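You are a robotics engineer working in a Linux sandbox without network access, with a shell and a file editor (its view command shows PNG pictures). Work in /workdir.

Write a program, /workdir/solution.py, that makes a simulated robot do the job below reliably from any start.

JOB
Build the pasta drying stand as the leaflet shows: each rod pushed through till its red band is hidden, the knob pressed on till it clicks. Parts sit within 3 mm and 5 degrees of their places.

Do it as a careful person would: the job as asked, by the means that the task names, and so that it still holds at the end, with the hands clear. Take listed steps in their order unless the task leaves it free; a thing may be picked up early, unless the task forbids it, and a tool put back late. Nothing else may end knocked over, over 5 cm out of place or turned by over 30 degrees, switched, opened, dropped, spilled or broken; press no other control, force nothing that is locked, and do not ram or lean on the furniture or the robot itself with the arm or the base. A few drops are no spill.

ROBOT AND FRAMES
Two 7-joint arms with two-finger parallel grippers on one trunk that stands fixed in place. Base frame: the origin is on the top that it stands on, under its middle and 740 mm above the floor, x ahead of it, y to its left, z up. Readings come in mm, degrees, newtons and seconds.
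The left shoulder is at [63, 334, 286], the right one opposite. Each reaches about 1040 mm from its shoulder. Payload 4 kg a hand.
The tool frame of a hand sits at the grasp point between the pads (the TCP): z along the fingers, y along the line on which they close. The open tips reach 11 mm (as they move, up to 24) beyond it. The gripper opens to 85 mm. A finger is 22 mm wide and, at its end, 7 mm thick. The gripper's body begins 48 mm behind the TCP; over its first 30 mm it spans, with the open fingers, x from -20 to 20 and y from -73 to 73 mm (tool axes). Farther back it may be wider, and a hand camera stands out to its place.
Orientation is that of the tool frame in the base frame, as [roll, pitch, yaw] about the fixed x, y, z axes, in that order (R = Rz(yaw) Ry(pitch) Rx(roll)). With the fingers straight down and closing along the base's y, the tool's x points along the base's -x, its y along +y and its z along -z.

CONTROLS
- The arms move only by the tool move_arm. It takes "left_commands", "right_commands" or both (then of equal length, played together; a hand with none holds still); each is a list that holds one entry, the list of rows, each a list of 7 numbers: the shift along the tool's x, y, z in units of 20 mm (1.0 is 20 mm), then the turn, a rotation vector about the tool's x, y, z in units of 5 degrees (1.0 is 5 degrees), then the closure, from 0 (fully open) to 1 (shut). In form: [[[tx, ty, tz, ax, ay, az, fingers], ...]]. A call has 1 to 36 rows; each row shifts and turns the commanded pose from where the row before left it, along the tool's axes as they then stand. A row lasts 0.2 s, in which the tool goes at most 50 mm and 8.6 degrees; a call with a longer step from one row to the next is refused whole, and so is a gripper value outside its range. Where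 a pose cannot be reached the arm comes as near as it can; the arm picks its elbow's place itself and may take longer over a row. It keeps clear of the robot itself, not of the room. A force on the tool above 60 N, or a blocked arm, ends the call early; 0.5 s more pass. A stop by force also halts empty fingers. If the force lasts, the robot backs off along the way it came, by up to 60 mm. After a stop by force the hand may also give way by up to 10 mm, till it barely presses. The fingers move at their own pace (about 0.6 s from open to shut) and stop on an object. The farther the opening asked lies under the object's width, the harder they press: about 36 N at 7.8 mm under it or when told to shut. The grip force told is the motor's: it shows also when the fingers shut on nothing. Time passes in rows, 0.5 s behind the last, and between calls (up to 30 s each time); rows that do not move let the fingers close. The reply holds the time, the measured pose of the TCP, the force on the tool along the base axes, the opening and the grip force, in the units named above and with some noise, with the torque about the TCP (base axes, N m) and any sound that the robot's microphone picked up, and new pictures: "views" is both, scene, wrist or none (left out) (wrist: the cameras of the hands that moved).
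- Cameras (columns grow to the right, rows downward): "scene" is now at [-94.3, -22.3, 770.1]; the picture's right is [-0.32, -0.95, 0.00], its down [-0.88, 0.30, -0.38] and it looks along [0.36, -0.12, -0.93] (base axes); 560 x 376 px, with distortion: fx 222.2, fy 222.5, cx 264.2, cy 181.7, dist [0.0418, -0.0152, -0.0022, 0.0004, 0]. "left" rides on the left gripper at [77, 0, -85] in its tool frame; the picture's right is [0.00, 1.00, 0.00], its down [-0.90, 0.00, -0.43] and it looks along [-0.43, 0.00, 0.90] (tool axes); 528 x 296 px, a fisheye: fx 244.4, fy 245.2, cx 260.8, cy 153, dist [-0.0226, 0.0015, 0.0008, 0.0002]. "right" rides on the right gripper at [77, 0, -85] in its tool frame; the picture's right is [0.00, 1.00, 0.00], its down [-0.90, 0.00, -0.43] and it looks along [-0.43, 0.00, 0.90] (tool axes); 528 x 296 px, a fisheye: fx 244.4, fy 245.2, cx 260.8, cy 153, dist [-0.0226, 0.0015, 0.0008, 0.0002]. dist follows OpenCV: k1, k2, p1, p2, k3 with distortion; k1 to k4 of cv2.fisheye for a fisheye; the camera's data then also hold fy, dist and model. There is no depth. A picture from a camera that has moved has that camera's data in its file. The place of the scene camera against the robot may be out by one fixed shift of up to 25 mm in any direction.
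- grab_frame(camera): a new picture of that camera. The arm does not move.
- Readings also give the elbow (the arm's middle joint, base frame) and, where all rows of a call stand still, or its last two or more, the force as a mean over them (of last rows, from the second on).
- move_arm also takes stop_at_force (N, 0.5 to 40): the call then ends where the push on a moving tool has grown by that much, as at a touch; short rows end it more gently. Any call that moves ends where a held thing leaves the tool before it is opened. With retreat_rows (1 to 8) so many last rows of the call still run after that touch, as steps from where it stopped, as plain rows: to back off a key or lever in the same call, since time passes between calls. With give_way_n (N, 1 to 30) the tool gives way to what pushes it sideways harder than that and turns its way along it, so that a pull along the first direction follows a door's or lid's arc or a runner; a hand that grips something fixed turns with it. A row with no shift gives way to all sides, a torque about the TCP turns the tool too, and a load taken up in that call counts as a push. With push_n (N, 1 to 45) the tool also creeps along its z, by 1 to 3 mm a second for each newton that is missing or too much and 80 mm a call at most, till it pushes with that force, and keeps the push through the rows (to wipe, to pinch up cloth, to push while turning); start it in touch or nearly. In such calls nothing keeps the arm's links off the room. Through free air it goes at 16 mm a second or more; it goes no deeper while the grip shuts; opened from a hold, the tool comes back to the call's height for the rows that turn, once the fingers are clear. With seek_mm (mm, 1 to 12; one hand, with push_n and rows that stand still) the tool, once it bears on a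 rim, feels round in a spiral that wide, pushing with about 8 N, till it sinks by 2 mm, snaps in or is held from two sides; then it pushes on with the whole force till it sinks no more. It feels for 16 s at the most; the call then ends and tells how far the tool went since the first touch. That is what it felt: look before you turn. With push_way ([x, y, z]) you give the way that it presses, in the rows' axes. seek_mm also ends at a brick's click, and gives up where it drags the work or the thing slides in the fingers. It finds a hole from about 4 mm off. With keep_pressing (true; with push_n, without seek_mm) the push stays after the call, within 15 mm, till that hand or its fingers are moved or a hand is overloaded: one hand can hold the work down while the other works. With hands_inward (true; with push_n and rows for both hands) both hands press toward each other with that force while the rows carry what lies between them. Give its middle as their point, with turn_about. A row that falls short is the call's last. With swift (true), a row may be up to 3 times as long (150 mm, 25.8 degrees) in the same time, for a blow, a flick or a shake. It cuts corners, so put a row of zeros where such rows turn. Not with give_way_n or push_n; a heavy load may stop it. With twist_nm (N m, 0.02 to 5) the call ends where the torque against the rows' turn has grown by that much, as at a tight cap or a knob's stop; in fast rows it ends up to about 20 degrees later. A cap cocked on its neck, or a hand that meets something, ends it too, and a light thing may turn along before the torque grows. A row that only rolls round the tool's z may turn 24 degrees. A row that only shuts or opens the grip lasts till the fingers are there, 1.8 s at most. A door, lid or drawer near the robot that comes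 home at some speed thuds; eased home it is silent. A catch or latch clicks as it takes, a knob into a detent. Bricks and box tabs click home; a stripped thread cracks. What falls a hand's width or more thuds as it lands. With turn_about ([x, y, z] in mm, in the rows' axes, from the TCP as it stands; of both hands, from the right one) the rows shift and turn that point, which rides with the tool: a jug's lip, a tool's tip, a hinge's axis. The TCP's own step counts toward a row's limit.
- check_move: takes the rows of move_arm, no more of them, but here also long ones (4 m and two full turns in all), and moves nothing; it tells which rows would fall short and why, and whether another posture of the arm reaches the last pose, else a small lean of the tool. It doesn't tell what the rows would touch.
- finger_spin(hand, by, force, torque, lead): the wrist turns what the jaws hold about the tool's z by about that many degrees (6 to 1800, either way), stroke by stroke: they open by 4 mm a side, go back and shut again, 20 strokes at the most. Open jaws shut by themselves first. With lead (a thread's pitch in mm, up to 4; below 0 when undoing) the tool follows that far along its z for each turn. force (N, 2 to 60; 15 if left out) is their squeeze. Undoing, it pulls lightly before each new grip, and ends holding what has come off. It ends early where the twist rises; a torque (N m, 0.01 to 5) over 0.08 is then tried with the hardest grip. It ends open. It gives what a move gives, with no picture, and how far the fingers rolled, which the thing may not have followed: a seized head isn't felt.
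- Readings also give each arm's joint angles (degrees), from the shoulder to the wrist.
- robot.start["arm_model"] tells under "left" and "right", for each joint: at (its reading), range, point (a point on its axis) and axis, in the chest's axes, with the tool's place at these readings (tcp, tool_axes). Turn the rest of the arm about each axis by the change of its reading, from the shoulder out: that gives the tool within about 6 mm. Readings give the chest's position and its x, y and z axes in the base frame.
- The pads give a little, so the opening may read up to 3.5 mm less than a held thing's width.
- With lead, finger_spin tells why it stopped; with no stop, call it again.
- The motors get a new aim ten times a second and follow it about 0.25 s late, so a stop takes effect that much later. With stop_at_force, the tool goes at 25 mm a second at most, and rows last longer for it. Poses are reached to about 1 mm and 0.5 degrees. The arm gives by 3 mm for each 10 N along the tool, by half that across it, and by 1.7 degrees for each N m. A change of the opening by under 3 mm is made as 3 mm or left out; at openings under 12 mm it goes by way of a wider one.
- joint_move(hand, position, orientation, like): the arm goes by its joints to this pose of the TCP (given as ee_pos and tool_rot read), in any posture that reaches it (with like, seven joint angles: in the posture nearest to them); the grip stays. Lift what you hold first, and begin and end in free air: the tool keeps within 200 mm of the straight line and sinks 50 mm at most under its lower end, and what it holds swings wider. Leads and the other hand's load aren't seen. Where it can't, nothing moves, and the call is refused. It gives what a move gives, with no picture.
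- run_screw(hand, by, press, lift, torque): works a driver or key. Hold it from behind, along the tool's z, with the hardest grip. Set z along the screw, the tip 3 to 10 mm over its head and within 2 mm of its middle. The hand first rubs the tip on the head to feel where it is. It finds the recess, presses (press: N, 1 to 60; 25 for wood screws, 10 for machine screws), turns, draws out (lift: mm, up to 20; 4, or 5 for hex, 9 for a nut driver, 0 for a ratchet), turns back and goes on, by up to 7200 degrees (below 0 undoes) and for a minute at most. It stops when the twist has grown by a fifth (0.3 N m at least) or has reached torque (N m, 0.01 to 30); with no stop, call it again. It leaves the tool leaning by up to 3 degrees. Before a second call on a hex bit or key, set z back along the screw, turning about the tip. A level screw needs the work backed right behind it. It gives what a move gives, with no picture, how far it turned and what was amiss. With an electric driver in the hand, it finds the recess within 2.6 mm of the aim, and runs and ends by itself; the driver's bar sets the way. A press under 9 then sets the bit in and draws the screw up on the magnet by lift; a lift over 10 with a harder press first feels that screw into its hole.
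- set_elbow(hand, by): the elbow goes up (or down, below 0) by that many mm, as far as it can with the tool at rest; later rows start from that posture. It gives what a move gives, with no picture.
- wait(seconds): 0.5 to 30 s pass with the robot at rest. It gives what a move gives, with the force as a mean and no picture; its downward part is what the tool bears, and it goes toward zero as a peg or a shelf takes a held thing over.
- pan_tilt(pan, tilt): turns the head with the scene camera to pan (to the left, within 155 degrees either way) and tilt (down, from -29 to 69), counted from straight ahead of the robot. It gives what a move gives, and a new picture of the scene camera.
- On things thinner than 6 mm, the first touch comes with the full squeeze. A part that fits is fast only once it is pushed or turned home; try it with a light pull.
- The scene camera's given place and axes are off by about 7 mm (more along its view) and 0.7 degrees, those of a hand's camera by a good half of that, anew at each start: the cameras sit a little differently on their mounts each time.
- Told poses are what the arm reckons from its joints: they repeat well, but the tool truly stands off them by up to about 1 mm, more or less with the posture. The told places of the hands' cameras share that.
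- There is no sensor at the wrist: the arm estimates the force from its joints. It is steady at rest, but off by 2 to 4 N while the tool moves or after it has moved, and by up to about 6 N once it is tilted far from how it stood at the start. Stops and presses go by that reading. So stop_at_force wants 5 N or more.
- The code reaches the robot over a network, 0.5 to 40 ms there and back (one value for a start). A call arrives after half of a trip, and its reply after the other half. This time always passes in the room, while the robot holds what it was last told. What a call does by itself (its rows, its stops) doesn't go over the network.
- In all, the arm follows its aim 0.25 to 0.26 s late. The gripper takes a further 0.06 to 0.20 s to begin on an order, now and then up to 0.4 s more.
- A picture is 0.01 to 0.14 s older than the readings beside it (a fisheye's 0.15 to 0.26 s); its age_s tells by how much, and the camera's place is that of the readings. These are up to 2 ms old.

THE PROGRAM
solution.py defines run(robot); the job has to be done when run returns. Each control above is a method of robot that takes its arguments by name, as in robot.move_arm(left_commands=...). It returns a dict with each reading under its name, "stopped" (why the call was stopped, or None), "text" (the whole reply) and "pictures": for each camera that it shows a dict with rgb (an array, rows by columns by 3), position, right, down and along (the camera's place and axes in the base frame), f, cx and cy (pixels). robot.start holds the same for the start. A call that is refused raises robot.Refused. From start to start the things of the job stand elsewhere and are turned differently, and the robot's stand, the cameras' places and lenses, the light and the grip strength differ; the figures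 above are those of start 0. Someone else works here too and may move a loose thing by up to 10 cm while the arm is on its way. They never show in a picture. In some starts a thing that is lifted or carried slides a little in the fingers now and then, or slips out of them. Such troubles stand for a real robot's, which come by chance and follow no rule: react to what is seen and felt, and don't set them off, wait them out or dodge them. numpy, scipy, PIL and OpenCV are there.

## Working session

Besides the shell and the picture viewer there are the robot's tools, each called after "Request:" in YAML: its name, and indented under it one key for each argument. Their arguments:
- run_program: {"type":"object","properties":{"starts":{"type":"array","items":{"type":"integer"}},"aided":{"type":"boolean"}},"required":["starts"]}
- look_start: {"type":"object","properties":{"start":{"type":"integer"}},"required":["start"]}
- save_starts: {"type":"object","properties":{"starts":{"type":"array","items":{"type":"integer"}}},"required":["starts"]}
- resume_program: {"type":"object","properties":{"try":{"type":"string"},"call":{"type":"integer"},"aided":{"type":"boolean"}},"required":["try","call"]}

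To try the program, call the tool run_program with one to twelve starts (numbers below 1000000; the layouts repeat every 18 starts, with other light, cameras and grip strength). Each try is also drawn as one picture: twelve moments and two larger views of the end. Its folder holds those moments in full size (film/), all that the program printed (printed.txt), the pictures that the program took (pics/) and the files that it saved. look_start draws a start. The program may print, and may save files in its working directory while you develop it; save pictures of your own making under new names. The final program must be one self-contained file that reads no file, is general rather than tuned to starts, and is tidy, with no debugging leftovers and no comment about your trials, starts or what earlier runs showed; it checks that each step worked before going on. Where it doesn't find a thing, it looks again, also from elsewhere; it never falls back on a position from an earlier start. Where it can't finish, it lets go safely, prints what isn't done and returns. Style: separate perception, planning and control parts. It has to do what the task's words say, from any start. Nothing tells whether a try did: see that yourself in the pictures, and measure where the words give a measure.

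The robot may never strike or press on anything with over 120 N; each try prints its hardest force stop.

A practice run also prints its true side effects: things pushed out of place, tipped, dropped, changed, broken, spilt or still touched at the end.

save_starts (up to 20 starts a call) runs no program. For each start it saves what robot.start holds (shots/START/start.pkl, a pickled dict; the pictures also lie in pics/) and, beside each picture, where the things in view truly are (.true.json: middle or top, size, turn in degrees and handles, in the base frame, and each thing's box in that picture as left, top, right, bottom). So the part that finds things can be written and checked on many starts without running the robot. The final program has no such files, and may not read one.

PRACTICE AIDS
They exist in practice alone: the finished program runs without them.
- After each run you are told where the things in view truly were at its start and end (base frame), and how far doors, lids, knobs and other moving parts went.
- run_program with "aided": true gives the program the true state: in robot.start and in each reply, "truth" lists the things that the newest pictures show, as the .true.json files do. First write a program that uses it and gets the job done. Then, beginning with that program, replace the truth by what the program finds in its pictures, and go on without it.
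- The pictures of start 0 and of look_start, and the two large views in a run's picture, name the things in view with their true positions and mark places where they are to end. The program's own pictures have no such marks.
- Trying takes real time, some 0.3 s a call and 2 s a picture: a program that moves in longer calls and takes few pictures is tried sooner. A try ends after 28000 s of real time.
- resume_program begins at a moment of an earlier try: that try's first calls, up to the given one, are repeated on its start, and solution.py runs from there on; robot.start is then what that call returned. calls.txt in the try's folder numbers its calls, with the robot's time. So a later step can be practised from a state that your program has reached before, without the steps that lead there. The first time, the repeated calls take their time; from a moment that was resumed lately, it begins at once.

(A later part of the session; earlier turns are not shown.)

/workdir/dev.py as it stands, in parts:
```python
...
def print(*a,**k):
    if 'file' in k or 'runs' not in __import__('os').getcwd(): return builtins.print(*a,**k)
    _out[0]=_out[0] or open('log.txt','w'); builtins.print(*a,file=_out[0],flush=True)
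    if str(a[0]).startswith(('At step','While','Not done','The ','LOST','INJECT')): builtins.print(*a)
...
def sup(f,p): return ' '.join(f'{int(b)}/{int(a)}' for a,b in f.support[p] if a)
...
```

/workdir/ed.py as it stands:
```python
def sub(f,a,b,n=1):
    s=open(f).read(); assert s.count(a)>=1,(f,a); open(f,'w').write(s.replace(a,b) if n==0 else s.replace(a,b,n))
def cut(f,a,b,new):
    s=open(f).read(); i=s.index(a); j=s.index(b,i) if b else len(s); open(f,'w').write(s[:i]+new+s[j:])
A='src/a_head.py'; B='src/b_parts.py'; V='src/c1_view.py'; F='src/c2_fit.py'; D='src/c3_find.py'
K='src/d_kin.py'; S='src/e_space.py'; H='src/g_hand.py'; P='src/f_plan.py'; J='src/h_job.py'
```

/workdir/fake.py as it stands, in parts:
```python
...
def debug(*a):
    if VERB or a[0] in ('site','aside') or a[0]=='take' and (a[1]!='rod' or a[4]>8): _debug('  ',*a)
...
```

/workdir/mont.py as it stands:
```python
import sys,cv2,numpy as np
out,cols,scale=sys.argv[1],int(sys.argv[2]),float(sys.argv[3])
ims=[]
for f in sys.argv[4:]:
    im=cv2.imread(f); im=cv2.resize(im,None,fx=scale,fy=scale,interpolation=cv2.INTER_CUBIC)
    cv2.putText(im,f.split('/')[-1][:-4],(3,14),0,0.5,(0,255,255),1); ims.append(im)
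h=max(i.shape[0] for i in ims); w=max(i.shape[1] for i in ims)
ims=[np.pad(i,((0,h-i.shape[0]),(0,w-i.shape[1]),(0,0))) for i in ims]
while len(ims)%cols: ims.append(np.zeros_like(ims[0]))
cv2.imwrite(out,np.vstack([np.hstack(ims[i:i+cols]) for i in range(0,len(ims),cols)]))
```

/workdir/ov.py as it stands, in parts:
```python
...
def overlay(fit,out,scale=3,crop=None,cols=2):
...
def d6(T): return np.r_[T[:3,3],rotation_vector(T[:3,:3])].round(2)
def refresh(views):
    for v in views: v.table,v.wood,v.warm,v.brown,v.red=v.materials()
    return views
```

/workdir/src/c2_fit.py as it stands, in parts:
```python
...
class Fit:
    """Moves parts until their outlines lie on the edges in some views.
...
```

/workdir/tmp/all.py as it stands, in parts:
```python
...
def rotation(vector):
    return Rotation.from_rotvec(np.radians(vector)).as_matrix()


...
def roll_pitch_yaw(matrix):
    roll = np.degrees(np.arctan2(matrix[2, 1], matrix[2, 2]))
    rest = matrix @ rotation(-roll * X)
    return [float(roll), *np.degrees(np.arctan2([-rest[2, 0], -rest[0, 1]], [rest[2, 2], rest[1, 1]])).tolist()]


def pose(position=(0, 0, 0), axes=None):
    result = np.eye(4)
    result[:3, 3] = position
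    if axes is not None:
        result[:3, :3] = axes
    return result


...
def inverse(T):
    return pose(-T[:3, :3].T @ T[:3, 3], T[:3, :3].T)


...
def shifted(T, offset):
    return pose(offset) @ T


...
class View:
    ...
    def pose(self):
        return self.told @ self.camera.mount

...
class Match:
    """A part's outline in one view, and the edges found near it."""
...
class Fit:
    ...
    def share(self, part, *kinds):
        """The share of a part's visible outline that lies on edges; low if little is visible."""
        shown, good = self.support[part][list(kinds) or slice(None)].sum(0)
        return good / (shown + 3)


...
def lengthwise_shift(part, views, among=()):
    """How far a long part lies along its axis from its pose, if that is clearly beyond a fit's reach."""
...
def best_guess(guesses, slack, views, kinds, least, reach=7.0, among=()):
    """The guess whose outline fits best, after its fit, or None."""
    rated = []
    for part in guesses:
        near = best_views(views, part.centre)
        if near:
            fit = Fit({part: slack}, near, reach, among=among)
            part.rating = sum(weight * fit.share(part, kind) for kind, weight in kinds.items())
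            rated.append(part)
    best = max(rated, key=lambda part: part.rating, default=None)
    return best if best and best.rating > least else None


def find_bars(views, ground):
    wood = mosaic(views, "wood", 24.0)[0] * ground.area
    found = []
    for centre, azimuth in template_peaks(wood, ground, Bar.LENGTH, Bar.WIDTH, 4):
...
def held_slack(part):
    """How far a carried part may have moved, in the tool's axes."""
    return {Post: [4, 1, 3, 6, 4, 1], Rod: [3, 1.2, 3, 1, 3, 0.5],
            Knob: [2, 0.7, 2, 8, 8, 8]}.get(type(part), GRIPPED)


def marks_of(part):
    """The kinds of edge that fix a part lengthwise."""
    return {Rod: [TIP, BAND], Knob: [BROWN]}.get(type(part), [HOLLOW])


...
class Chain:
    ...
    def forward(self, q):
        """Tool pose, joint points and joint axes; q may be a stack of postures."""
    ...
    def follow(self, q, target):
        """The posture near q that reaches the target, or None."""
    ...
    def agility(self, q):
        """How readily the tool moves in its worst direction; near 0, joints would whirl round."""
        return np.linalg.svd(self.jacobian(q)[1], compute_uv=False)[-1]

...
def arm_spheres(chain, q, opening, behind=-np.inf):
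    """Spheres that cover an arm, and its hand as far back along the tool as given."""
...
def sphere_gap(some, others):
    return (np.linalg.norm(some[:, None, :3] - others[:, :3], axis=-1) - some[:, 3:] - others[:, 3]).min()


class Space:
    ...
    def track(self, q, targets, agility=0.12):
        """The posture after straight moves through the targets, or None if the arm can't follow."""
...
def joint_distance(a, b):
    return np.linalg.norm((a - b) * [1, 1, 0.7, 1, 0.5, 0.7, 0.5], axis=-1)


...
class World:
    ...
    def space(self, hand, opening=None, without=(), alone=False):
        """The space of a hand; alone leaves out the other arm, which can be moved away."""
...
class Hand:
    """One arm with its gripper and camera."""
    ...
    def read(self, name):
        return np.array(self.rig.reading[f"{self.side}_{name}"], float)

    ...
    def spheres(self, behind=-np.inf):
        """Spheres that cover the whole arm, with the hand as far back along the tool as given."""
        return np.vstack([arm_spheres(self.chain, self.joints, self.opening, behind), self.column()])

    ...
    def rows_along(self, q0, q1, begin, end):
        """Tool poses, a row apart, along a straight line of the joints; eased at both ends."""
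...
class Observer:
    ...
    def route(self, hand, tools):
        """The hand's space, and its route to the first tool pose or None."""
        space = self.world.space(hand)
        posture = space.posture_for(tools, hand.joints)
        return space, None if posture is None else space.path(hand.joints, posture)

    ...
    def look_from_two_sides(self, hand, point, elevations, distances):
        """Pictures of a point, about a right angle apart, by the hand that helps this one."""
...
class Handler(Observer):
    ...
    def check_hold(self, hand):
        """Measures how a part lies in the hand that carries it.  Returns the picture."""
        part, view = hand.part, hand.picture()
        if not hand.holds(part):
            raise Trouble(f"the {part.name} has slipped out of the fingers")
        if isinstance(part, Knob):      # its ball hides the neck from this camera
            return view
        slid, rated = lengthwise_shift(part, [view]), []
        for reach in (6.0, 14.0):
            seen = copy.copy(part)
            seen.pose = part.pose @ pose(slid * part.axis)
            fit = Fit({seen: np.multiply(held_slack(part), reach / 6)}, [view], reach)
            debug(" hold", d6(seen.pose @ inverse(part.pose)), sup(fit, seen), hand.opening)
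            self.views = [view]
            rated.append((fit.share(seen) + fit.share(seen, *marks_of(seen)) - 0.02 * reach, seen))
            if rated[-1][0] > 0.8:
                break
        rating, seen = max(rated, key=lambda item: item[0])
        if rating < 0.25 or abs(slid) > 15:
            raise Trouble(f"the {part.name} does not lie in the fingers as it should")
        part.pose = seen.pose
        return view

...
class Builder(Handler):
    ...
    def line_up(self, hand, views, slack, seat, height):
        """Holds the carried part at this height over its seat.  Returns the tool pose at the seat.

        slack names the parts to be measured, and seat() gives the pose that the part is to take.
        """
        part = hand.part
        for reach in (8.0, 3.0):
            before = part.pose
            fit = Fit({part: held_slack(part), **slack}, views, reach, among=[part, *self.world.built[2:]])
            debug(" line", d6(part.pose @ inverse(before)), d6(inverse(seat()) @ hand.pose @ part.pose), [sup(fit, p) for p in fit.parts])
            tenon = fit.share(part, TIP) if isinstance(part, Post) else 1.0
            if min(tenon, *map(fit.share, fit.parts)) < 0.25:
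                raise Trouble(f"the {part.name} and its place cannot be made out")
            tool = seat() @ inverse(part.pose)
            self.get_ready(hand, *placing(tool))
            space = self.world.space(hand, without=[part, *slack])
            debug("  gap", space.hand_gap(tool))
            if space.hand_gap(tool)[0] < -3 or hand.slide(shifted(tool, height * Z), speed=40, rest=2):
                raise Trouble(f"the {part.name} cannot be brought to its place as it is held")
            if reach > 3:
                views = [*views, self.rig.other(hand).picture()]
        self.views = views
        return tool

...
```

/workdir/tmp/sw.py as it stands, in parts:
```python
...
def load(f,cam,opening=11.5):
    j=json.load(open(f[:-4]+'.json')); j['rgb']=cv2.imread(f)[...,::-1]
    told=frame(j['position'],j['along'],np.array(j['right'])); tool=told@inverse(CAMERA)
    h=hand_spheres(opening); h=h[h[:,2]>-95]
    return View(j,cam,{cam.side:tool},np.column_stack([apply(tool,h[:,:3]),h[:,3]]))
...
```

View /workdir/tmp/m.png

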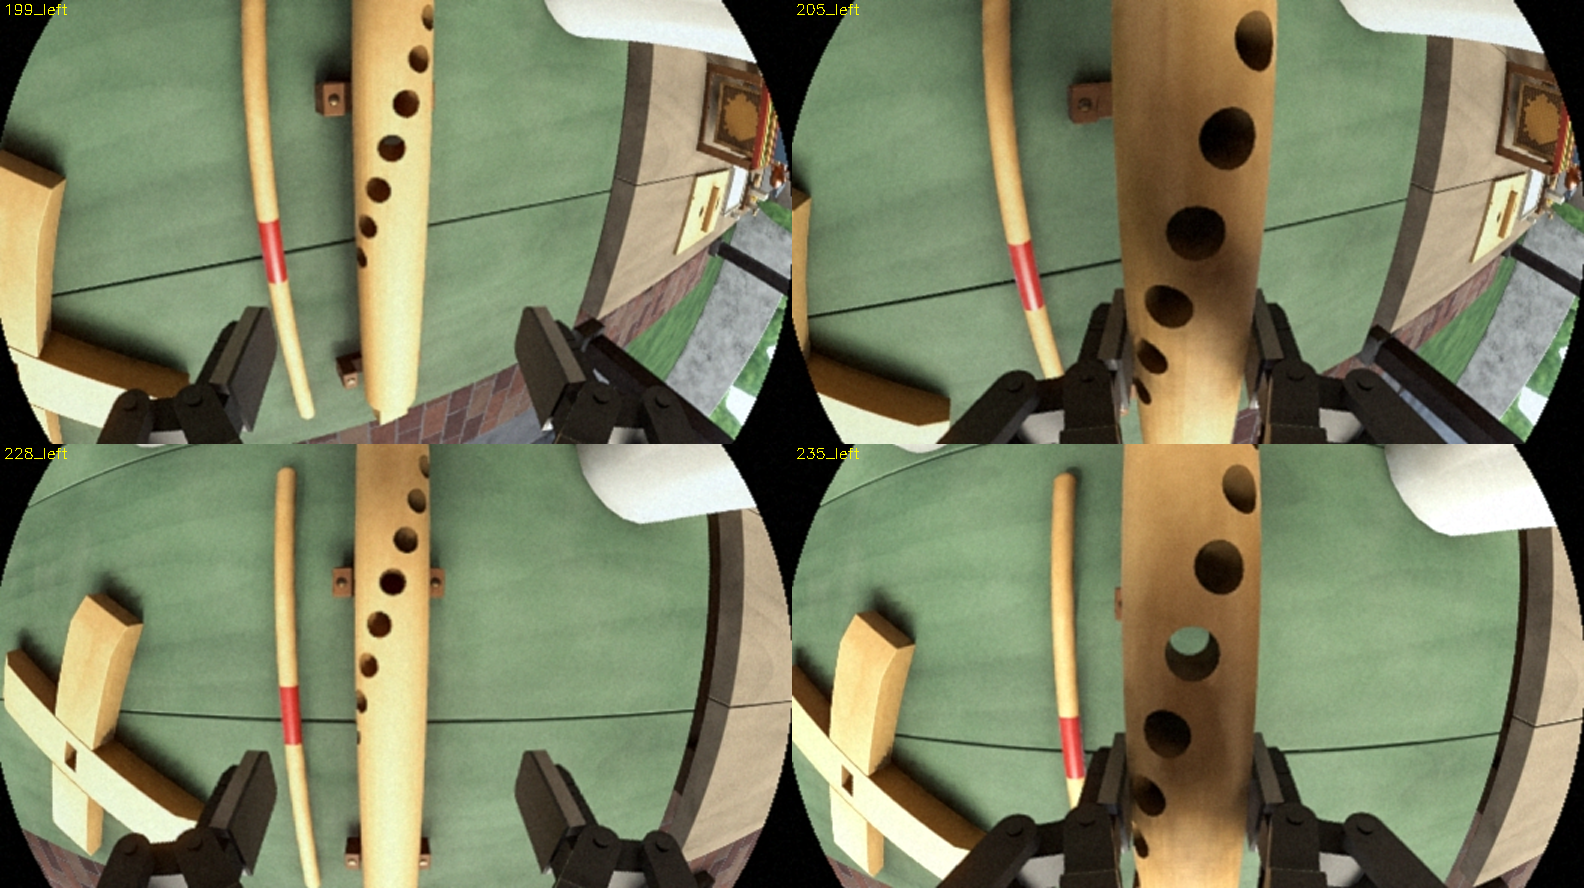

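```bash
cd /workdir && cat > tmp/t1.py <<'E'
exec(open('/workdir/ov.py').read())
job=pickle.load(open('runs/051_start196/trouble4.pkl','rb'))
v=job.views[0]; part=job.left.part
print(d6(part.pose), part.pose[:3,:3])
shifts=np.arange(-45,46,3.)
base=inverse(v.pose)@v.tools['left']
for s in shifts:
    m=Match(v,part,base@part.pose@pose(s*part.axis),2.5,[])
    print(s,[(k,int(m.found[m.kinds==k].sum()),int((m.kinds==k).sum())) for k in set(m.kinds)])
for s in (0,-18):
    seen=copy.copy(part); seen.pose=part.pose@pose(s*part.axis)
    f=Fit({seen:held_slack(part)},[v],6.0); print(s,d6(seen.pose@inverse(part.pose)),sup(f,seen))
    overlay(f,f'tmp/o{abs(s)}.png',2)
E
python3 tmp/t1.py; python3 mont.py tmp/m.png 2 0.8 tmp/o0.png tmp/o18.png; grep -n "def held_slack" -A14 src/*.py; grep -n "def marks_of" -A8 src/*.py
```

```text
[-135.      0.18    6.57   90.38   52.42   90.58] [[-0.   -0.    1.  ]
 [ 0.87 -0.5  -0.  ]
 [ 0.5   0.87  0.  ]]
-45.0 [(np.int64(0), 28, 62), (np.int64(2), 2, 56)]
-42.0 [(np.int64(0), 31, 60), (np.int64(2), 6, 56)]
-39.0 [(np.int64(0), 29, 60), (np.int64(2), 7, 56)]
-36.0 [(np.int64(0), 30, 62), (np.int64(2), 8, 56)]
-33.0 [(np.int64(0), 37, 60), (np.int64(2), 4, 56)]
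-30.0 [(np.int64(0), 28, 62), (np.int64(2), 5, 56)]
-27.0 [(np.int64(0), 31, 60), (np.int64(2), 7, 56)]
-24.0 [(np.int64(0), 29, 60), (np.int64(2), 24, 56)]
-21.0 [(np.int64(0), 30, 62), (np.int64(2), 41, 56)]
-18.0 [(np.int64(0), 37, 60), (np.int64(2), 40, 56)]
-15.0 [(np.int64(0), 28, 62), (np.int64(2), 22, 56)]
-12.0 [(np.int64(0), 31, 60), (np.int64(2), 5, 56)]
-9.0 [(np.int64(0), 29, 60), (np.int64(2), 3, 56)]
-6.0 [(np.int64(0), 30, 62), (np.int64(2), 6, 56)]
-3.0 [(np.int64(0), 37, 60), (np.int64(2), 20, 56)]
0.0 [(np.int64(0), 28, 62), (np.int64(2), 30, 56)]
3.0 [(np.int64(0), 31, 60), (np.int64(2), 21, 53)]
6.0 [(np.int64(0), 29, 60), (np.int64(2), 12, 51)]
9.0 [(np.int64(0), 30, 62), (np.int64(2), 5, 49)]
12.0 [(np.int64(0), 37, 60), (np.int64(2), 0, 46)]
15.0 [(np.int64(0), 28, 62), (np.int64(2), 4, 56)]
18.0 [(np.int64(0), 31, 60), (np.int64(2), 3, 56)]
21.0 [(np.int64(0), 29, 60), (np.int64(2), 1, 55)]
24.0 [(np.int64(0), 30, 62), (np.int64(2), 1, 52)]
27.0 [(np.int64(0), 37, 60), (np.int64(2), 0, 49)]
30.0 [(np.int64(0), 28, 62), (np.int64(2), 0, 47)]
33.0 [(np.int64(0), 31, 60), (np.int64(2), 0, 44)]
36.0 [(np.int64(0), 29, 60), (np.int64(2), 0, 42)]
39.0 [(np.int64(0), 30, 62), (np.int64(2), 0, 42)]
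42.0 [(np.int64(0), 37, 60), (np.int64(2), 0, 38)]
45.0 [(np.int64(0), 28, 62), (np.int64(2), 0, 36)]
0 [ 0.53  1.44 -0.48  1.74  0.05  0.22] 47/55 56/56
-18 [-19.28   0.11  -0.06 -18.22   0.02   0.1 ] 47/55 56/56
src/c3_find.py:298:def held_slack(part):
src/c3_find.py-299-    """How far a carried part may have moved, in the tool's axes."""
src/c3_find.py-300-    return {Post: [4, 1, 3, 6, 4, 1], Rod: [3, 1.2, 3, 1, 3, 0.5],
src/c3_find.py-301-            Knob: [2, 0.7, 2, 8, 8, 8]}.get(type(part), GRIPPED)
src/c3_find.py-302-
src/c3_find.py-303-
src/c3_find.py-304-def marks_of(part):
src/c3_find.py-305-    """The kinds of edge that fix a part lengthwise."""
src/c3_find.py-306-    return {Rod: [TIP, BAND], Knob: [BROWN]}.get(type(part), [HOLLOW])
src/c3_find.py-307-
src/c3_find.py-308-
src/c3_find.py-309-def recognised(fit, part):
src/c3_find.py-310-    """Whether enough of a part's outline was found, with its marks if they are in view."""
src/c3_find.py-311-    hidden_marks = fit.support[part][marks_of(part), 0].sum() < 5
src/c3_find.py-312-    return fit.share(part) > 0.4 and (hidden_marks or fit.share(part, *marks_of(part)) > 0.28)
src/c3_find.py:304:def marks_of(part):
src/c3_find.py-305-    """The kinds of edge that fix a part lengthwise."""
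src/c3_find.py-306-    return {Rod: [TIP, BAND], Knob: [BROWN]}.get(type(part), [HOLLOW])
src/c3_find.py-307-
src/c3_find.py-308-
src/c3_find.py-309-def recognised(fit, part):
src/c3_find.py-310-    """Whether enough of a part's outline was found, with its marks if they are in view."""
src/c3_find.py-311-    hidden_marks = fit.support[part][marks_of(part), 0].sum() < 5
src/c3_find.py-312-    return fit.share(part) > 0.4 and (hidden_marks or fit.share(part, *marks_of(part)) > 0.28)
```

View /workdir/tmp/m.png

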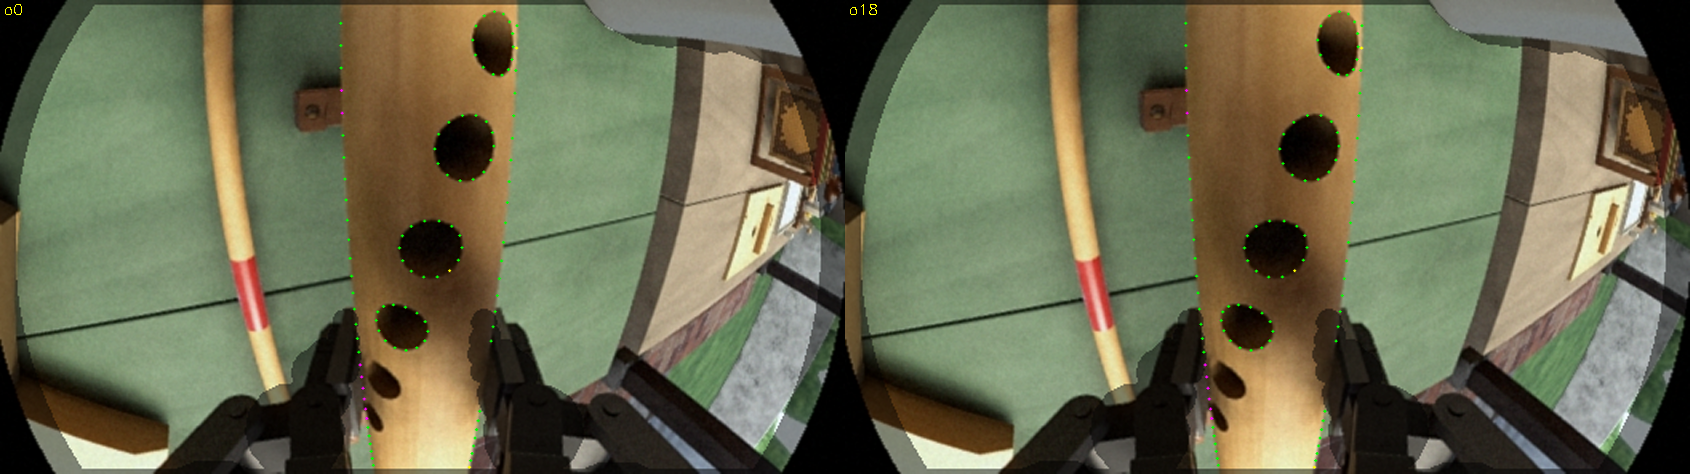

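```bash
cd /workdir && grep -l "fell short" runs/*/printed.txt; grep -h "^  stop .* None" runs/0[2-5]*/log.txt | cut -c1-120; awk '$1>424 && $1<445' runs/051_start196/joints.txt | wc -l; cat src/f_plan.py | sed -n 1,260p
```

```text
runs/051_start196/printed.txt
  stop left None 29.11 0.26 [ 2.4 -1.6 -0.9] 58.0 421.5
  stop left None 23.79 0.34 [ 1.4 -1.3 -0.9] 58.0 500.6
  stop left None 17.1 0.17 [ 0.  -1.1 -0.5] 58.0 557.8
  stop left None 16.99 0.11 [0.5 0.6 1.3] 58.0 597.5
  stop left None 18.76 0.38 [ 0.9 -1.7 -2.2] 58.0 906.6
  stop left None 15.77 0.24 [ 0.1 -0.6 -0.5] 58.0 939.7
  stop left None 19.13 0.23 [-1.  -1.5  0.1] 58.0 780.4
  stop left None 14.31 0.24 [ 2.8 -1.1  0.7] 58.0 836.7
  stop right None 343.58 63.76 [ 0.6 -1.3 -1.7] 85.0 440.9
9

# =============================================================================
# Planning: what is known
# =============================================================================

HOVER = 90.0            # how far back from a grip the hand takes its last look
LIFT = 65.0             # how far a part is lifted before it is carried off
SWEEP = 140.0           # radius that the feet need when the stand is turned
CANOPY = 235.0          # radius within which the stand's rods hinder an upright hand
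HOLD_OPENING = 58.0     # of the hand that comes to steady the post

HALF_TURN = pose(axes=rotation(180 * Z))
UPPER_ON_LOWER = pose(axes=rotation(90 * Z))
POST_ON_LOWER = pose(Bar.HEIGHT * Z)
KNOB_ON_POST = pose((Post.LENGTH + Knob.DEPTH) * Z)


class World:
    """What is known of the table and the parts."""

    def __init__(self, hands):
        self.hands = hands
        self.ground = Ground()
        self.loose = []         # parts that lie about or are being carried
        self.built = []         # parts of the stand, in the leaflet's order
        self.site = None        # where the stand is built
        self.tried = []         # tool poses of the grips tried in the present step

    def all_of(self, kind):
        return [part for part in self.loose + self.built if isinstance(part, kind)]

    def the(self, kind):
        if not self.all_of(kind):
            raise Trouble(f"the {kind.name} cannot be found")
        return self.all_of(kind)[0]

    def loose_ones(self, kind):
        parts = [part for part in self.loose if isinstance(part, kind)]
        if not parts:
            raise Trouble(f"a {kind.name} is missing")
        return parts

    def add(self, part):
        """Notes that a part now belongs to the stand."""
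        self.loose.remove(part)
        self.built.append(part)

    def move_stand(self, member, place):
        motion = place @ inverse(member.pose)
        for part in self.built:
            part.pose = motion @ part.pose

    def settle_stand(self):
        """Notes that the stand, with no hand on it, is upright and has its parts in place."""
        post = self.the(Post)
        lower = frame(post.pose[:3, 3] * [1, 1, 0], Z, post.pose[:3, 0])
        upright = lower @ POST_ON_LOWER
        places = [lower, lower @ UPPER_ON_LOWER, upright, *(upright @ hole for hole in Post.holes),
                  upright @ KNOB_ON_POST]
        for part, place in zip(self.built, places):
            part.pose = place
        post.filled = min(len(self.built) - 3, len(Post.holes))

    def capsules(self, without=()):
        """Capsules that cover the parts which no hand carries."""
        return np.vstack([np.zeros((0, 7))] + [part.capsules_at(part.pose) for part in self.loose + self.built
                                               if not part.carrier and part not in without])

    def space(self, hand, opening=None, without=(), alone=False):
        """The space of a hand; alone leaves out the other arm, which can be moved away."""
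        other = next(other for other in self.hands if other is not hand)
        spheres = other.column() if alone and not other.busy else other.spheres()
        capsules = [self.capsules(without), np.hstack([spheres[:, :3], spheres])]
        if other.part:
            capsules.append(other.part.capsules_at(other.pose @ other.part.pose))
        load = hand.part.capsules_at(hand.part.pose) if hand.part and hand.part not in without else ()
        return Space(hand.chain, np.vstack(capsules), self.ground,
                     hand.opening if opening is None else opening, load)

    def room_map(self, without=()):
        """How far each cell of the table is from anything."""
        return np.minimum(self.ground.to_border, Raster.distance(Raster.under(self.capsules(without))))


# =============================================================================
# Planning: grips
# =============================================================================

def backed(tool, distance):
    return tool @ pose(-distance * Z)


def picking(tool):
    """The tool's poses before, at and after a grip."""
    raised = shifted(tool, 30 * Z)
    return backed(tool, HOVER), tool, raised, backed(raised, LIFT - 30)


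def placing(tool):
    """The tool's poses before, at and after setting a part down."""
    return shifted(tool, LIFT * Z), tool, backed(tool, 60)


class Grip:
    """A way to take hold of a part that lies on the table."""

    def __init__(self, part, point, along, lean, roll, depths, openings, cost):
        """The fingers close across along, the camera's side; they lean toward it and roll round it.

        depths are the least and the best length of finger beyond the point.
        """
        tool = frame(point, -Z, along)
        tool = turned(tool, roll * tool[:3, 0], point) @ pose(axes=rotation(-lean * Y))
        corners = [(x, side * (opening / 2 + rim), finger_reach(opening))
                   for x in (-8, 8) for side in (-1, 1) for rim in (0, 6)
                   for opening in (part.width, max(openings))]
        tool = backed(tool, finger_reach(part.width) - depths[1])
        rise = max(0.0, (apply(tool, corners)[:, 2].min() - 1.3) / tool[2, 2])
        self.possible = depths[1] - rise >= depths[0]
        self.hold = inverse(backed(tool, rise)) @ part.pose     # the part in the tool frame
        self.part, self.openings, self.cost = part, openings, cost + 0.5 * rise
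        self.opening = self.posture = None

    @property
    def tool(self):
        return self.tool_for(self.part.pose)

    def tool_for(self, place):
        return place @ inverse(self.hold)


def bar_grips(bar, offsets):
    """offsets maps the distance from the bar's middle, on the camera's side, to a cost."""
    for (offset, cost), way, lean in itertools.product(offsets.items(), (1, -1), (0, 12, -12, 24, -24)):
        along = way * bar.pose[:3, 0]
        yield Grip(bar, bar.centre + offset * along, along, lean, 0, (6, 11), (74, 66, 60),
                   cost + 0.6 * abs(lean))


def post_grips(post, ways=(1,)):
    """The camera is on the side of the holes for way 1, and of the tenon for way -1."""
    for height, way, lean, roll in itertools.product((135, 115, 155), ways, (0, 12, -12, 24),
                                                     (0, 12, -12, 24, -24)):
        yield Grip(post, apply(post.pose, height * Z), way * post.pose[:3, 2], lean, roll, (10, 19),
                   (62, 54, 48), 0.15 * abs(height - 135) + 0.3 * abs(lean) + 0.4 * abs(roll))


def rod_grips(rod, offsets, leans):
    """offsets maps the distance from the rod's middle, on the camera's side, to a cost."""
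    for (offset, cost), way, lean in itertools.product(offsets.items(), (1, -1), leans):
        along = way * rod.pose[:3, 2]
        yield Grip(rod, rod.centre + offset * along, along, lean, 0, (3.5 - 0.1 * abs(lean), 8.5),
                   (36, 29, 22, 18), cost + 0.8 * abs(lean))


def rod_end_grips(rod):
    """Grips on either end of a rod in the stand, leaning out of the fan."""
    for way, side, lean in itertools.product((1, -1), (1, -1), (30, 45, 15, 60, 0)):
        outward = way * rod.pose[:3, 2]
        yield Grip(rod, rod.centre + 135 * outward, side * outward, side * lean, 0, (3.5, 8.5), (29, 22),
                   0.2 * abs(lean - 35))


def knob_grips(knob, turns, lowest=-90):
    """turns are the angles between the camera's side and the knob's top.

    With the knob upright, the hand is to come from at least lowest degrees above the level.
    """
    top = knob.pose[:3, 2]
    tilt = np.degrees(np.arcsin(np.clip(top[2], -1, 1)))
    for turn, lean, roll in itertools.product(turns, (20, 10, 0, 28, -12, -22, 38, 50), (0, 12, -12, 22, -22)):
        way = 1 if abs(turn) < 90 else -1
        if lean + tilt > lowest:
            yield Grip(knob, knob.centre, heading(azimuth_of(top) + turn), way * lean, roll, (8, 14),
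                       (60, 52, 44), 0.3 * abs(lean + tilt - 15) + 0.6 * abs(roll) + 0.05 * abs(turn))


def assembly_grips(part):
    """The grips with which a part can be put into the stand."""
    if isinstance(part, Bar):
        return bar_grips(part, {-44: 0, -62: 5, 44: 30 if isinstance(part, UpperBar) else 2})
    if isinstance(part, Rod):
        return rod_grips(part, {128: 0, 115: 6}, (0, 10, -10))
    return post_grips(part) if isinstance(part, Post) else knob_grips(part, (0, 180), -5)


def carrying_grips(part):
    """The grips with which a part can be moved about the table."""
    if isinstance(part, Bar):
        return bar_grips(part, {-44: 0, 44: 2, -70: 6, 70: 8})
    if isinstance(part, Rod):
        return rod_grips(part, {-45: 0, 45: 3, 85: 6, -85: 6, 125: 9, -125: 12}, (0, 10, -10, 20, -20))
    if isinstance(part, Post):
        return post_grips(part, (1, -1))
    return knob_grips(part, (0, 180, 40, -40, 140, -140))


def hands_for(world, part):
    """The hands that may put a part into the stand; while a rod goes in, the left one holds the post."""
    return world.hands[1:] if isinstance(part, Rod) else world.hands


def fingers_fit(world, hand, grip, tool, without, least=1.5):
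    """The widest of a grip's openings that leaves good room beside the fingers, else the narrowest.

    Returns None if even that one leaves less than the least room on the way to the tool pose.
    """
    tools = [backed(tool, back) for back in (0, 12, 30, 55)]
    for opening in grip.openings:
        room = world.space(hand, opening, without, alone=True).hand_gap(tools, table=False).min()
        if room > 7:
            break
    return opening if room > least else None


def reach_for(world, hand, grip):
    """Whether this hand can take the grip; if so, its opening and posture are noted."""
    tool = grip.tool
    grip.opening = fingers_fit(world, hand, grip, tool, [grip.part])
    space = world.space(hand, OPEN, [grip.part], alone=True)
    path = picking(tool)
    if grip.opening is None or space.hand_gap([path[0], path[-1]]).min() < 10:
        return False
    grip.posture = space.posture_for(path, hand.joints)
    return grip.posture is not None


def reach_down(world, hand, grip, place):
    """Whether the hand can set its part down at this place."""
    tool = grip.tool_for(place)
    if next(hand.chain.postures(tool), None) is None:
        return False
    touched = [grip.part] + [part for part in world.built if isinstance(part, Post)]
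    space = world.space(hand, without=[grip.part], alone=True)
    if fingers_fit(world, hand, grip, tool, touched) is None:
        return False
    posture = space.posture_for(placing(tool), grip.posture)
    return posture is not None and hand.chain.room(posture) > 7


def detour(world, hand, tool):
    """The cost of reaching past the standing post."""
    ends = np.array([[hand.chain.shoulder], [tool[:3, 3]]]) * [1, 1, 0]
    return 0.1 * max(0.0, 220 - segment_distances(world.site, *ends)[0]) if len(world.built) > 2 else 0.0


def plan_carry(world, hands, grips, places=(None,)):
    """The cheapest hand, grip and place for a part, or None; the best places come first."""
    options = []
    for hand, grip in itertools.product(hands, list(grips)):
        first = next(hand.chain.postures(grip.tool), None) if grip.possible else None
        if first is not None:
            strain = (0.04 * abs(first[6]) + 0.3 * max(0, 25 - hand.chain.room(first))
                      + 0.4 * max(0, 55 - abs(first[3])) + (len(hands) > 1) * detour(world, hand, grip.tool))
            tried = sum(far < 25 and turn < 18 for far, turn in
                        (separation(grip.tool, tool) for tool in world.tried))
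            options.append((grip.cost + strain + 8 * tried, hand, grip))
    for _, hand, grip in sorted(options, key=lambda option: option[0])[:70]:
        if reach_for(world, hand, grip):
            for place in places:
```

```bash
cd /workdir && cat > tmp/t2.py <<'E'
exec(open('/workdir/ov.py').read())
job=pickle.load(open('runs/051_start196/trouble5.pkl','rb'))
r=job.rig.reading
q=np.array([36.9, -7.3, 53.8, 118.1, 5.4, 62.3, 14.4])
h=job.right
T=h.chain.forward(q)[0]
r['right_joint angles']=q.tolist(); r['right_ee_pos']=T[:3,3].tolist(); r['right_tool_rot']=roll_pitch_yaw(T[:3,:3]); h.aim=h.pose
print(h.chain.limits.T)
def travel(self,space,route,targets,rest=0):
    print('route',np.array(route).round()); print(targets[0][:3,3])
    poses, here, stopped = [], self.joints, None
    ends = [*self.chain.forward(route)[0][1:-1], targets[0]]
    for station, end in zip(route[1:], ends):
        leg = self.rows_along(here, station, poses[-1] if poses else self.aim, end)
        arrival = space.track(here, leg, agility=0.2)
        print('leg',len(leg),None if arrival is None else (arrival.round(),joint_distance(arrival,station)))
        qq=here
        for p in leg:
            qq=self.chain.follow(qq,p); print('  ',p[:3,3].round(),qq.round(),round(self.chain.agility(qq),2), round(space.gap(qq)[0]), round(sphere_gap(arm_spheres(self.chain,qq,85),job.left.spheres())))
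        poses,here=poses+leg,arrival
    raise SystemExit
Hand.travel=travel
post=job.left.part
place=pose([278.6,-97,30])
job.look_from_two_sides(job.left, place[:3, 3] + 45 * Z, (35, 45), (200, 230))
E
python3 tmp/t2.py
```

```text
[[-175. -126. -175.    2. -175. -117. -175.]
 [ 175.  126.  175.  145.  175.  117.  175.]]
route [[ 37.  -7.  54. 118.   5.  62.  14.]
 [ 63. -15.   9. 102.  46.  34.  24.]
 [ 90.  20.  14. 106.  14.  42.  45.]
 [ 84.  20.   0. 125.  36.  52.  43.]]
[229.06 -73.27 153.72]
leg 17 (array([ 62., -15.,   9., 102.,  45.,  34.,  24.]), np.float64(1.2680790877374433))
   [ 341. -428.  275.] [ 38.  -8.  52. 118.   7.  61.  15.] 0.25 132 240
   [ 363. -421.  285.] [ 40.  -8.  50. 117.   9.  60.  15.] 0.26 132 237
   [ 386. -410.  298.] [ 41.  -9.  47. 115.  12.  58.  16.] 0.26 131 233
   [ 408. -396.  312.] [ 43.  -9.  44. 114.  15.  56.  17.] 0.27 131 230
   [ 429. -378.  329.] [ 45.  -9.  41. 113.  17.  54.  17.] 0.27 130 226
   [ 449. -357.  347.] [ 46. -10.  38. 112.  20.  52.  18.] 0.27 130 224
   [ 467. -333.  366.] [ 48. -10.  35. 111.  22.  50.  18.] 0.27 129 222
   [ 481. -305.  387.] [ 50. -11.  32. 110.  25.  49.  19.] 0.27 129 221
   [ 493. -274.  410.] [ 51. -11.  29. 109.  28.  47.  20.] 0.27 129 218
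   [ 500. -242.  433.] [ 53. -12.  26. 108.  30.  45.  20.] 0.26 129 208
   [ 503. -207.  458.] [ 55. -12.  24. 107.  33.  43.  21.] 0.25 128 197
   [ 502. -172.  483.] [ 56. -13.  21. 106.  35.  41.  22.] 0.24 128 190
   [ 497. -138.  509.] [ 58. -13.  18. 105.  38.  40.  22.] 0.24 128 187
   [ 487. -104.  534.] [ 59. -14.  15. 104.  40.  38.  23.] 0.23 128 190
   [473. -71. 559.] [ 60. -14.  13. 103.  42.  36.  23.] 0.22 128 182
   [456. -40. 583.] [ 62. -14.  10. 102.  44.  35.  24.] 0.21 128 165
   [446. -25. 595.] [ 62. -15.   9. 102.  45.  34.  24.] 0.21 128 154
leg 13 (array([ 78.,  20.,  -2., 106.,  22.,  43.,  37.]), np.float64(16.893316344807587))
   [443. -13. 579.] [ 63. -13.   9. 102.  44.  34.  25.] 0.21 130 138
   [434.  10. 547.] [ 65. -11.   9. 102.  41.  35.  27.] 0.2 111 111
   [422.  32. 514.] [ 67.  -8.   9. 103.  39.  35.  29.] 0.2 91 91
   [409.  51. 481.] [ 68.  -5.   9. 103.  36.  36.  30.] 0.21 71 71
   [393.  69. 447.] [ 69.  -2.   8. 103.  34.  37.  32.] 0.21 45 45
   [374.  84. 414.] [ 71.   1.   7. 104.  32.  37.  33.] 0.22 25 25
   [354.  96. 380.] [ 72.   4.   6. 104.  29.  38.  34.] 0.23 17 17
   [332. 106. 347.] [ 73.   7.   5. 104.  28.  39.  35.] 0.24 24 24
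   [309. 113. 314.] [ 74.   9.   3. 105.  26.  40.  36.] 0.26 30 30
   [284. 117. 281.] [ 75.  13.   2. 105.  25.  41.  37.] 0.28 28 28
   [259. 118. 249.] [ 76.  16.   1. 105.  23.  42.  37.] 0.3 40 40
   [232. 116. 218.] [ 78.  19.  -1. 106.  22.  43.  37.] 0.32 49 49
   [219. 114. 203.] [ 78.  20.  -2. 106.  22.  43.  37.] 0.33 59 59
leg 6 (array([ 83.,  20.,  -1., 125.,  37.,  52.,  43.]), np.float64(1.287630679827525))
   [218.  95. 194.] [ 79.  20.  -2. 108.  23.  44.  38.] 0.33 80 80
   [218.  57. 178.] [ 80.  20.  -1. 112.  26.  46.  39.] 0.34 80 80
   [219.  19. 167.] [ 81.  20.  -1. 115.  29.  48.  40.] 0.35 61 61
   [222. -18. 159.] [ 82.  20.  -1. 119.  32.  49.  41.] 0.36 46 46
   [226. -55. 155.] [ 83.  20.  -1. 123.  35.  51.  42.] 0.36 35 35
   [229. -73. 154.] [ 83.  20.  -1. 125.  37.  52.  43.] 0.36 32 32
```

```bash
cd /workdir && cat > tmp/t3.py <<'E'
exec(open('/workdir/ov.py').read())
import glob
for f in sorted(glob.glob('runs/0[35][0-9]_start*/step3.pkl'))[-24:]:
    try: job=pickle.load(open(f,'rb'))
    except Exception as e: print(f,e); continue
    views=job.views
    if len(views)!=4: print(f,len(views)); continue
    refresh(views)
    side=views[0].camera.side; w=job.world
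    lower,upper,post=w.built[:3]
    held=copy.copy(post); held.carrier=side; held.filled=0
    held.pose=inverse(views[-1].tools[side])@shifted(post.pose,33*Z)
    out=[]
    for k in (0,1,-1):
        p=copy.copy(held); p.pose=held.pose@pose(20*k*Z,rotation(20*k*Z))
        fit=Fit({p:held_slack(p),copy.copy(lower):FLAT,copy.copy(upper):FLAT},views[:3],8.0,among=[p])
        out.append((round(fit.share(p,TIP),2),round(fit.share(p),2),round(float((inverse(held.pose)@p.pose)[2,3]),1)))
    print(f.split('/')[1],[tuple(map(float,o)) for o in out])
E
OMP_NUM_THREADS=1 python3 tmp/t3.py
```

```text
037_start147 [(0.65, 0.82, -0.5), (0.03, 0.62, 18.4), (0.05, 0.64, -19.9)]
037_start148 [(0.52, 0.77, -0.3), (0.1, 0.61, 19.3), (0.05, 0.61, -19.6)]
037_start149 [(0.49, 0.79, 0.9), (0.06, 0.64, 21.0), (0.02, 0.67, -17.2)]
037_start150 [(0.71, 0.8, 0.3), (0.03, 0.56, 20.0), (0.05, 0.58, -18.8)]
037_start151 [(0.46, 0.71, 0.2), (0.08, 0.55, 19.8), (0.16, 0.59, -18.0)]
037_start152 [(0.46, 0.75, 0.4), (0.11, 0.57, 23.3), (0.03, 0.56, -19.6)]
038_start153 [(0.51, 0.77, -0.2), (0.08, 0.61, 19.5), (0.05, 0.64, -19.6)]
038_start154 [(0.49, 0.78, -0.2), (0.08, 0.62, 19.2), (0.05, 0.61, -19.6)]
038_start155 [(0.7, 0.83, 0.0), (0.11, 0.63, 20.0), (0.07, 0.65, -18.6)]
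038_start156 [(0.57, 0.77, -0.4), (0.06, 0.6, 19.9), (0.04, 0.63, -19.0)]
038_start157 [(0.7, 0.81, -0.3), (0.03, 0.57, 19.4), (0.1, 0.62, -21.1)]
038_start158 [(0.54, 0.8, 0.0), (0.08, 0.63, 19.9), (0.05, 0.66, -19.1)]
038_start159 [(0.51, 0.76, 0.3), (0.05, 0.61, 19.9), (0.05, 0.63, -18.9)]
038_start160 [(0.6, 0.81, 0.0), (0.06, 0.63, 19.5), (0.03, 0.63, -18.4)]
038_start161 [(0.7, 0.85, -0.3), (0.03, 0.61, 19.8), (0.1, 0.65, -16.8)]
039_start163 [(0.62, 0.78, -0.3), (0.02, 0.59, 19.9), (0.06, 0.63, -15.7)]
039_start171 [(0.46, 0.76, 0.3), (0.08, 0.6, 20.1), (0.16, 0.67, -18.3)]
039_start172 [(0.6, 0.78, 0.1), (0.06, 0.6, 19.7), (0.08, 0.62, -17.9)]
039_start178 [(0.57, 0.77, -0.7), (0.03, 0.58, 18.6), (0.05, 0.61, -19.2)]
050_start181 [(0.75, 0.8, 0.1), (0.02, 0.57, 20.5), (0.12, 0.61, -21.7)]
050_start205 [(0.75, 0.77, -0.5), (0.02, 0.53, 18.9), (0.14, 0.6, -19.6)]
051_start181 [(0.62, 0.78, 0.2), (0.03, 0.59, 20.5), (0.14, 0.64, -18.2)]
051_start190 [(0.55, 0.68, 0.3), (0.0, 0.49, 20.0), (0.08, 0.52, -17.8)]
051_start196 [(0.59, 0.81, -0.6), (0.02, 0.61, 20.0), (0.08, 0.64, -20.2)]
```

```bash
cd /workdir && cat > tmp/e1.py <<'E'
from ed import *
sub(J,'''        slid, rated = lengthwise_shift(part, [view]), []
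        for reach in (6.0, 14.0):
            seen = copy.copy(part)
            seen.pose = part.pose @ pose(slid * part.axis)
            fit = Fit({seen: np.multiply(held_slack(part), reach / 6)}, [view], reach)
            debug(" hold", d6(seen.pose @ inverse(part.pose)), sup(fit, seen), hand.opening)
            self.views = [view]
            rated.append((fit.share(seen) + fit.share(seen, *marks_of(seen)) - 0.02 * reach, seen))
            if rated[-1][0] > 0.8:
                break
        rating, seen = max(rated, key=lambda item: item[0])
''','''        rated = []
        for slid in {0.0, lengthwise_shift(part, [view])}:
            for reach in (6.0, 14.0):
                seen = copy.copy(part)
                seen.pose = part.pose @ pose(slid * part.axis)
                fit = Fit({seen: np.multiply(held_slack(part), reach / 6)}, [view], reach)
                rating = fit.share(seen) + fit.share(seen, *marks_of(seen)) - 0.02 * reach - 0.1 * bool(slid)
                debug(" hold", d6(seen.pose @ inverse(part.pose)), sup(fit, seen), hand.opening, rating)
                self.views = [view]
                rated.append((rating, slid, seen))
                if rating > 0.8:
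                    break
        rating, slid, seen = max(rated, key=lambda item: item[0])
''')
sub(J,'''            tenon = fit.share(part, TIP) if isinstance(part, Post) else 1.0
            if min(tenon, *map(fit.share, fit.parts)) < 0.25:
''','''            tenon_missed = isinstance(part, Post) and fit.share(part, TIP) < 0.19
            if tenon_missed or min(map(fit.share, fit.parts)) < 0.25:
''')
E
PYTHONPATH=. python3 tmp/e1.py; grep -n -B6 -A1 "did not come along" runs/05[01]_*/log.txt runs/03[5-9]*/log.txt | grep -v swing | cut -c1-190 | tail -70
```

```text
runs/050_start181/log.txt-246- post [1.41 1.15 0.11] [0.01 0.05 0.03] 60/76 62/70
runs/050_start181/log.txt-247- post [-1.09  0.83  0.39] [ 0.16 -0.07  0.15] 30/55 46/61
runs/050_start181/log.txt-248-take rod right [ 275. -347.   16.] 20.13 18 925.6
runs/050_start181/log.txt-249-check rod [ 0.53 -1.32  0.42] 64/64 7/7 10/10
runs/050_start181/log.txt-250-  stop right stopped in row 5 (right hand): the held thing left the tool; the commanded pose is now the measured one 0.96 0.12 [-0.7 -1.   0.8] 0.0 935.9
runs/050_start181/log.txt:251:At step 8: the rod did not come along.
runs/050_start181/log.txt-252-== TROUBLE 6 at 935.9
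--
runs/051_start190/log.txt-109-found [('rod', 224, -424, 17, 0.97), ('rod', 126, -745, 6, 0.95), ('rod', 59, -171, 5, 0.94), ('rod', 224, -657, 16, 0.93), ('rod', 179, -293, 6, 0.92), ('rod',
runs/051_start190/log.txt-110-aside rod [240.  78.   6.]
runs/051_start190/log.txt-111-take rod left [  59. -171.    5.] 5.3 36 539.4
runs/051_start190/log.txt-113-check rod [ 2.12 -1.99  0.47] 79/80 14/14 10/10
runs/051_start190/log.txt-114-  stop left stopped in row 5 (left hand): the held thing left the tool; the commanded pose is now the measured one 0.95 0.2 [ 1.  -1.   0.3] 0.0 563.1
runs/051_start190/log.txt:115:At step 4: the rod did not come along.
runs/051_start190/log.txt-116-== TROUBLE 5 at 563.1
--
runs/051_start190/log.txt-179-steady -21.43 [275.85 -89.96 240.16] 167.63 -0.64
runs/051_start190/log.txt-180- post [-1.51  0.8   0.28] [-0.04  0.06 -1.25] 75/87 60/70
runs/051_start190/log.txt-181- post [-0.13  0.33  0.83] [-0.17 -0.24  1.63] 41/60 39/56
runs/051_start190/log.txt-182-take rod right [ 225. -511.   18.] 24.92 18 805.9
runs/051_start190/log.txt-183-check rod [-0.12 -0.3   0.  ] 62/64 7/7 10/10
runs/051_start190/log.txt-184-  stop right stopped in row 4 (right hand): the held thing left the tool; the commanded pose is now the measured one 1.43 0.13 [1.  0.4 1. ] 0.0 816.4
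runs/051_start190/log.txt:185:At step 6: the rod did not come along.
runs/051_start190/log.txt-186-== TROUBLE 6 at 816.4
--
runs/039_start178/log.txt-156-steady -20.92 [ 274.99 -101.68  300.16] 165.75 -0.64
runs/039_start178/log.txt-157- post [-0.14  0.83  0.23] [-0.02  0.02 -0.3 ] 54/68 48/56
runs/039_start178/log.txt-158- post [-0.02  0.46  0.76] [ 0.07 -0.11  0.82] 35/54 40/56
runs/039_start178/log.txt-159-take rod right [ 224. -598.   16.] 21.43 22 653.0
runs/039_start178/log.txt-160-check rod [-0.15 -1.22  0.77] 51/51 7/7 10/10
runs/039_start178/log.txt-161-  stop right stopped in row 5 (right hand): the held thing left the tool; the commanded pose is now the measured one 0.52 0.06 [-1.   1.4  1.4] 0.0 664.9
runs/039_start178/log.txt:162:At step 9: the rod did not come along.
runs/039_start178/log.txt-163-== TROUBLE 2 at 664.9
```

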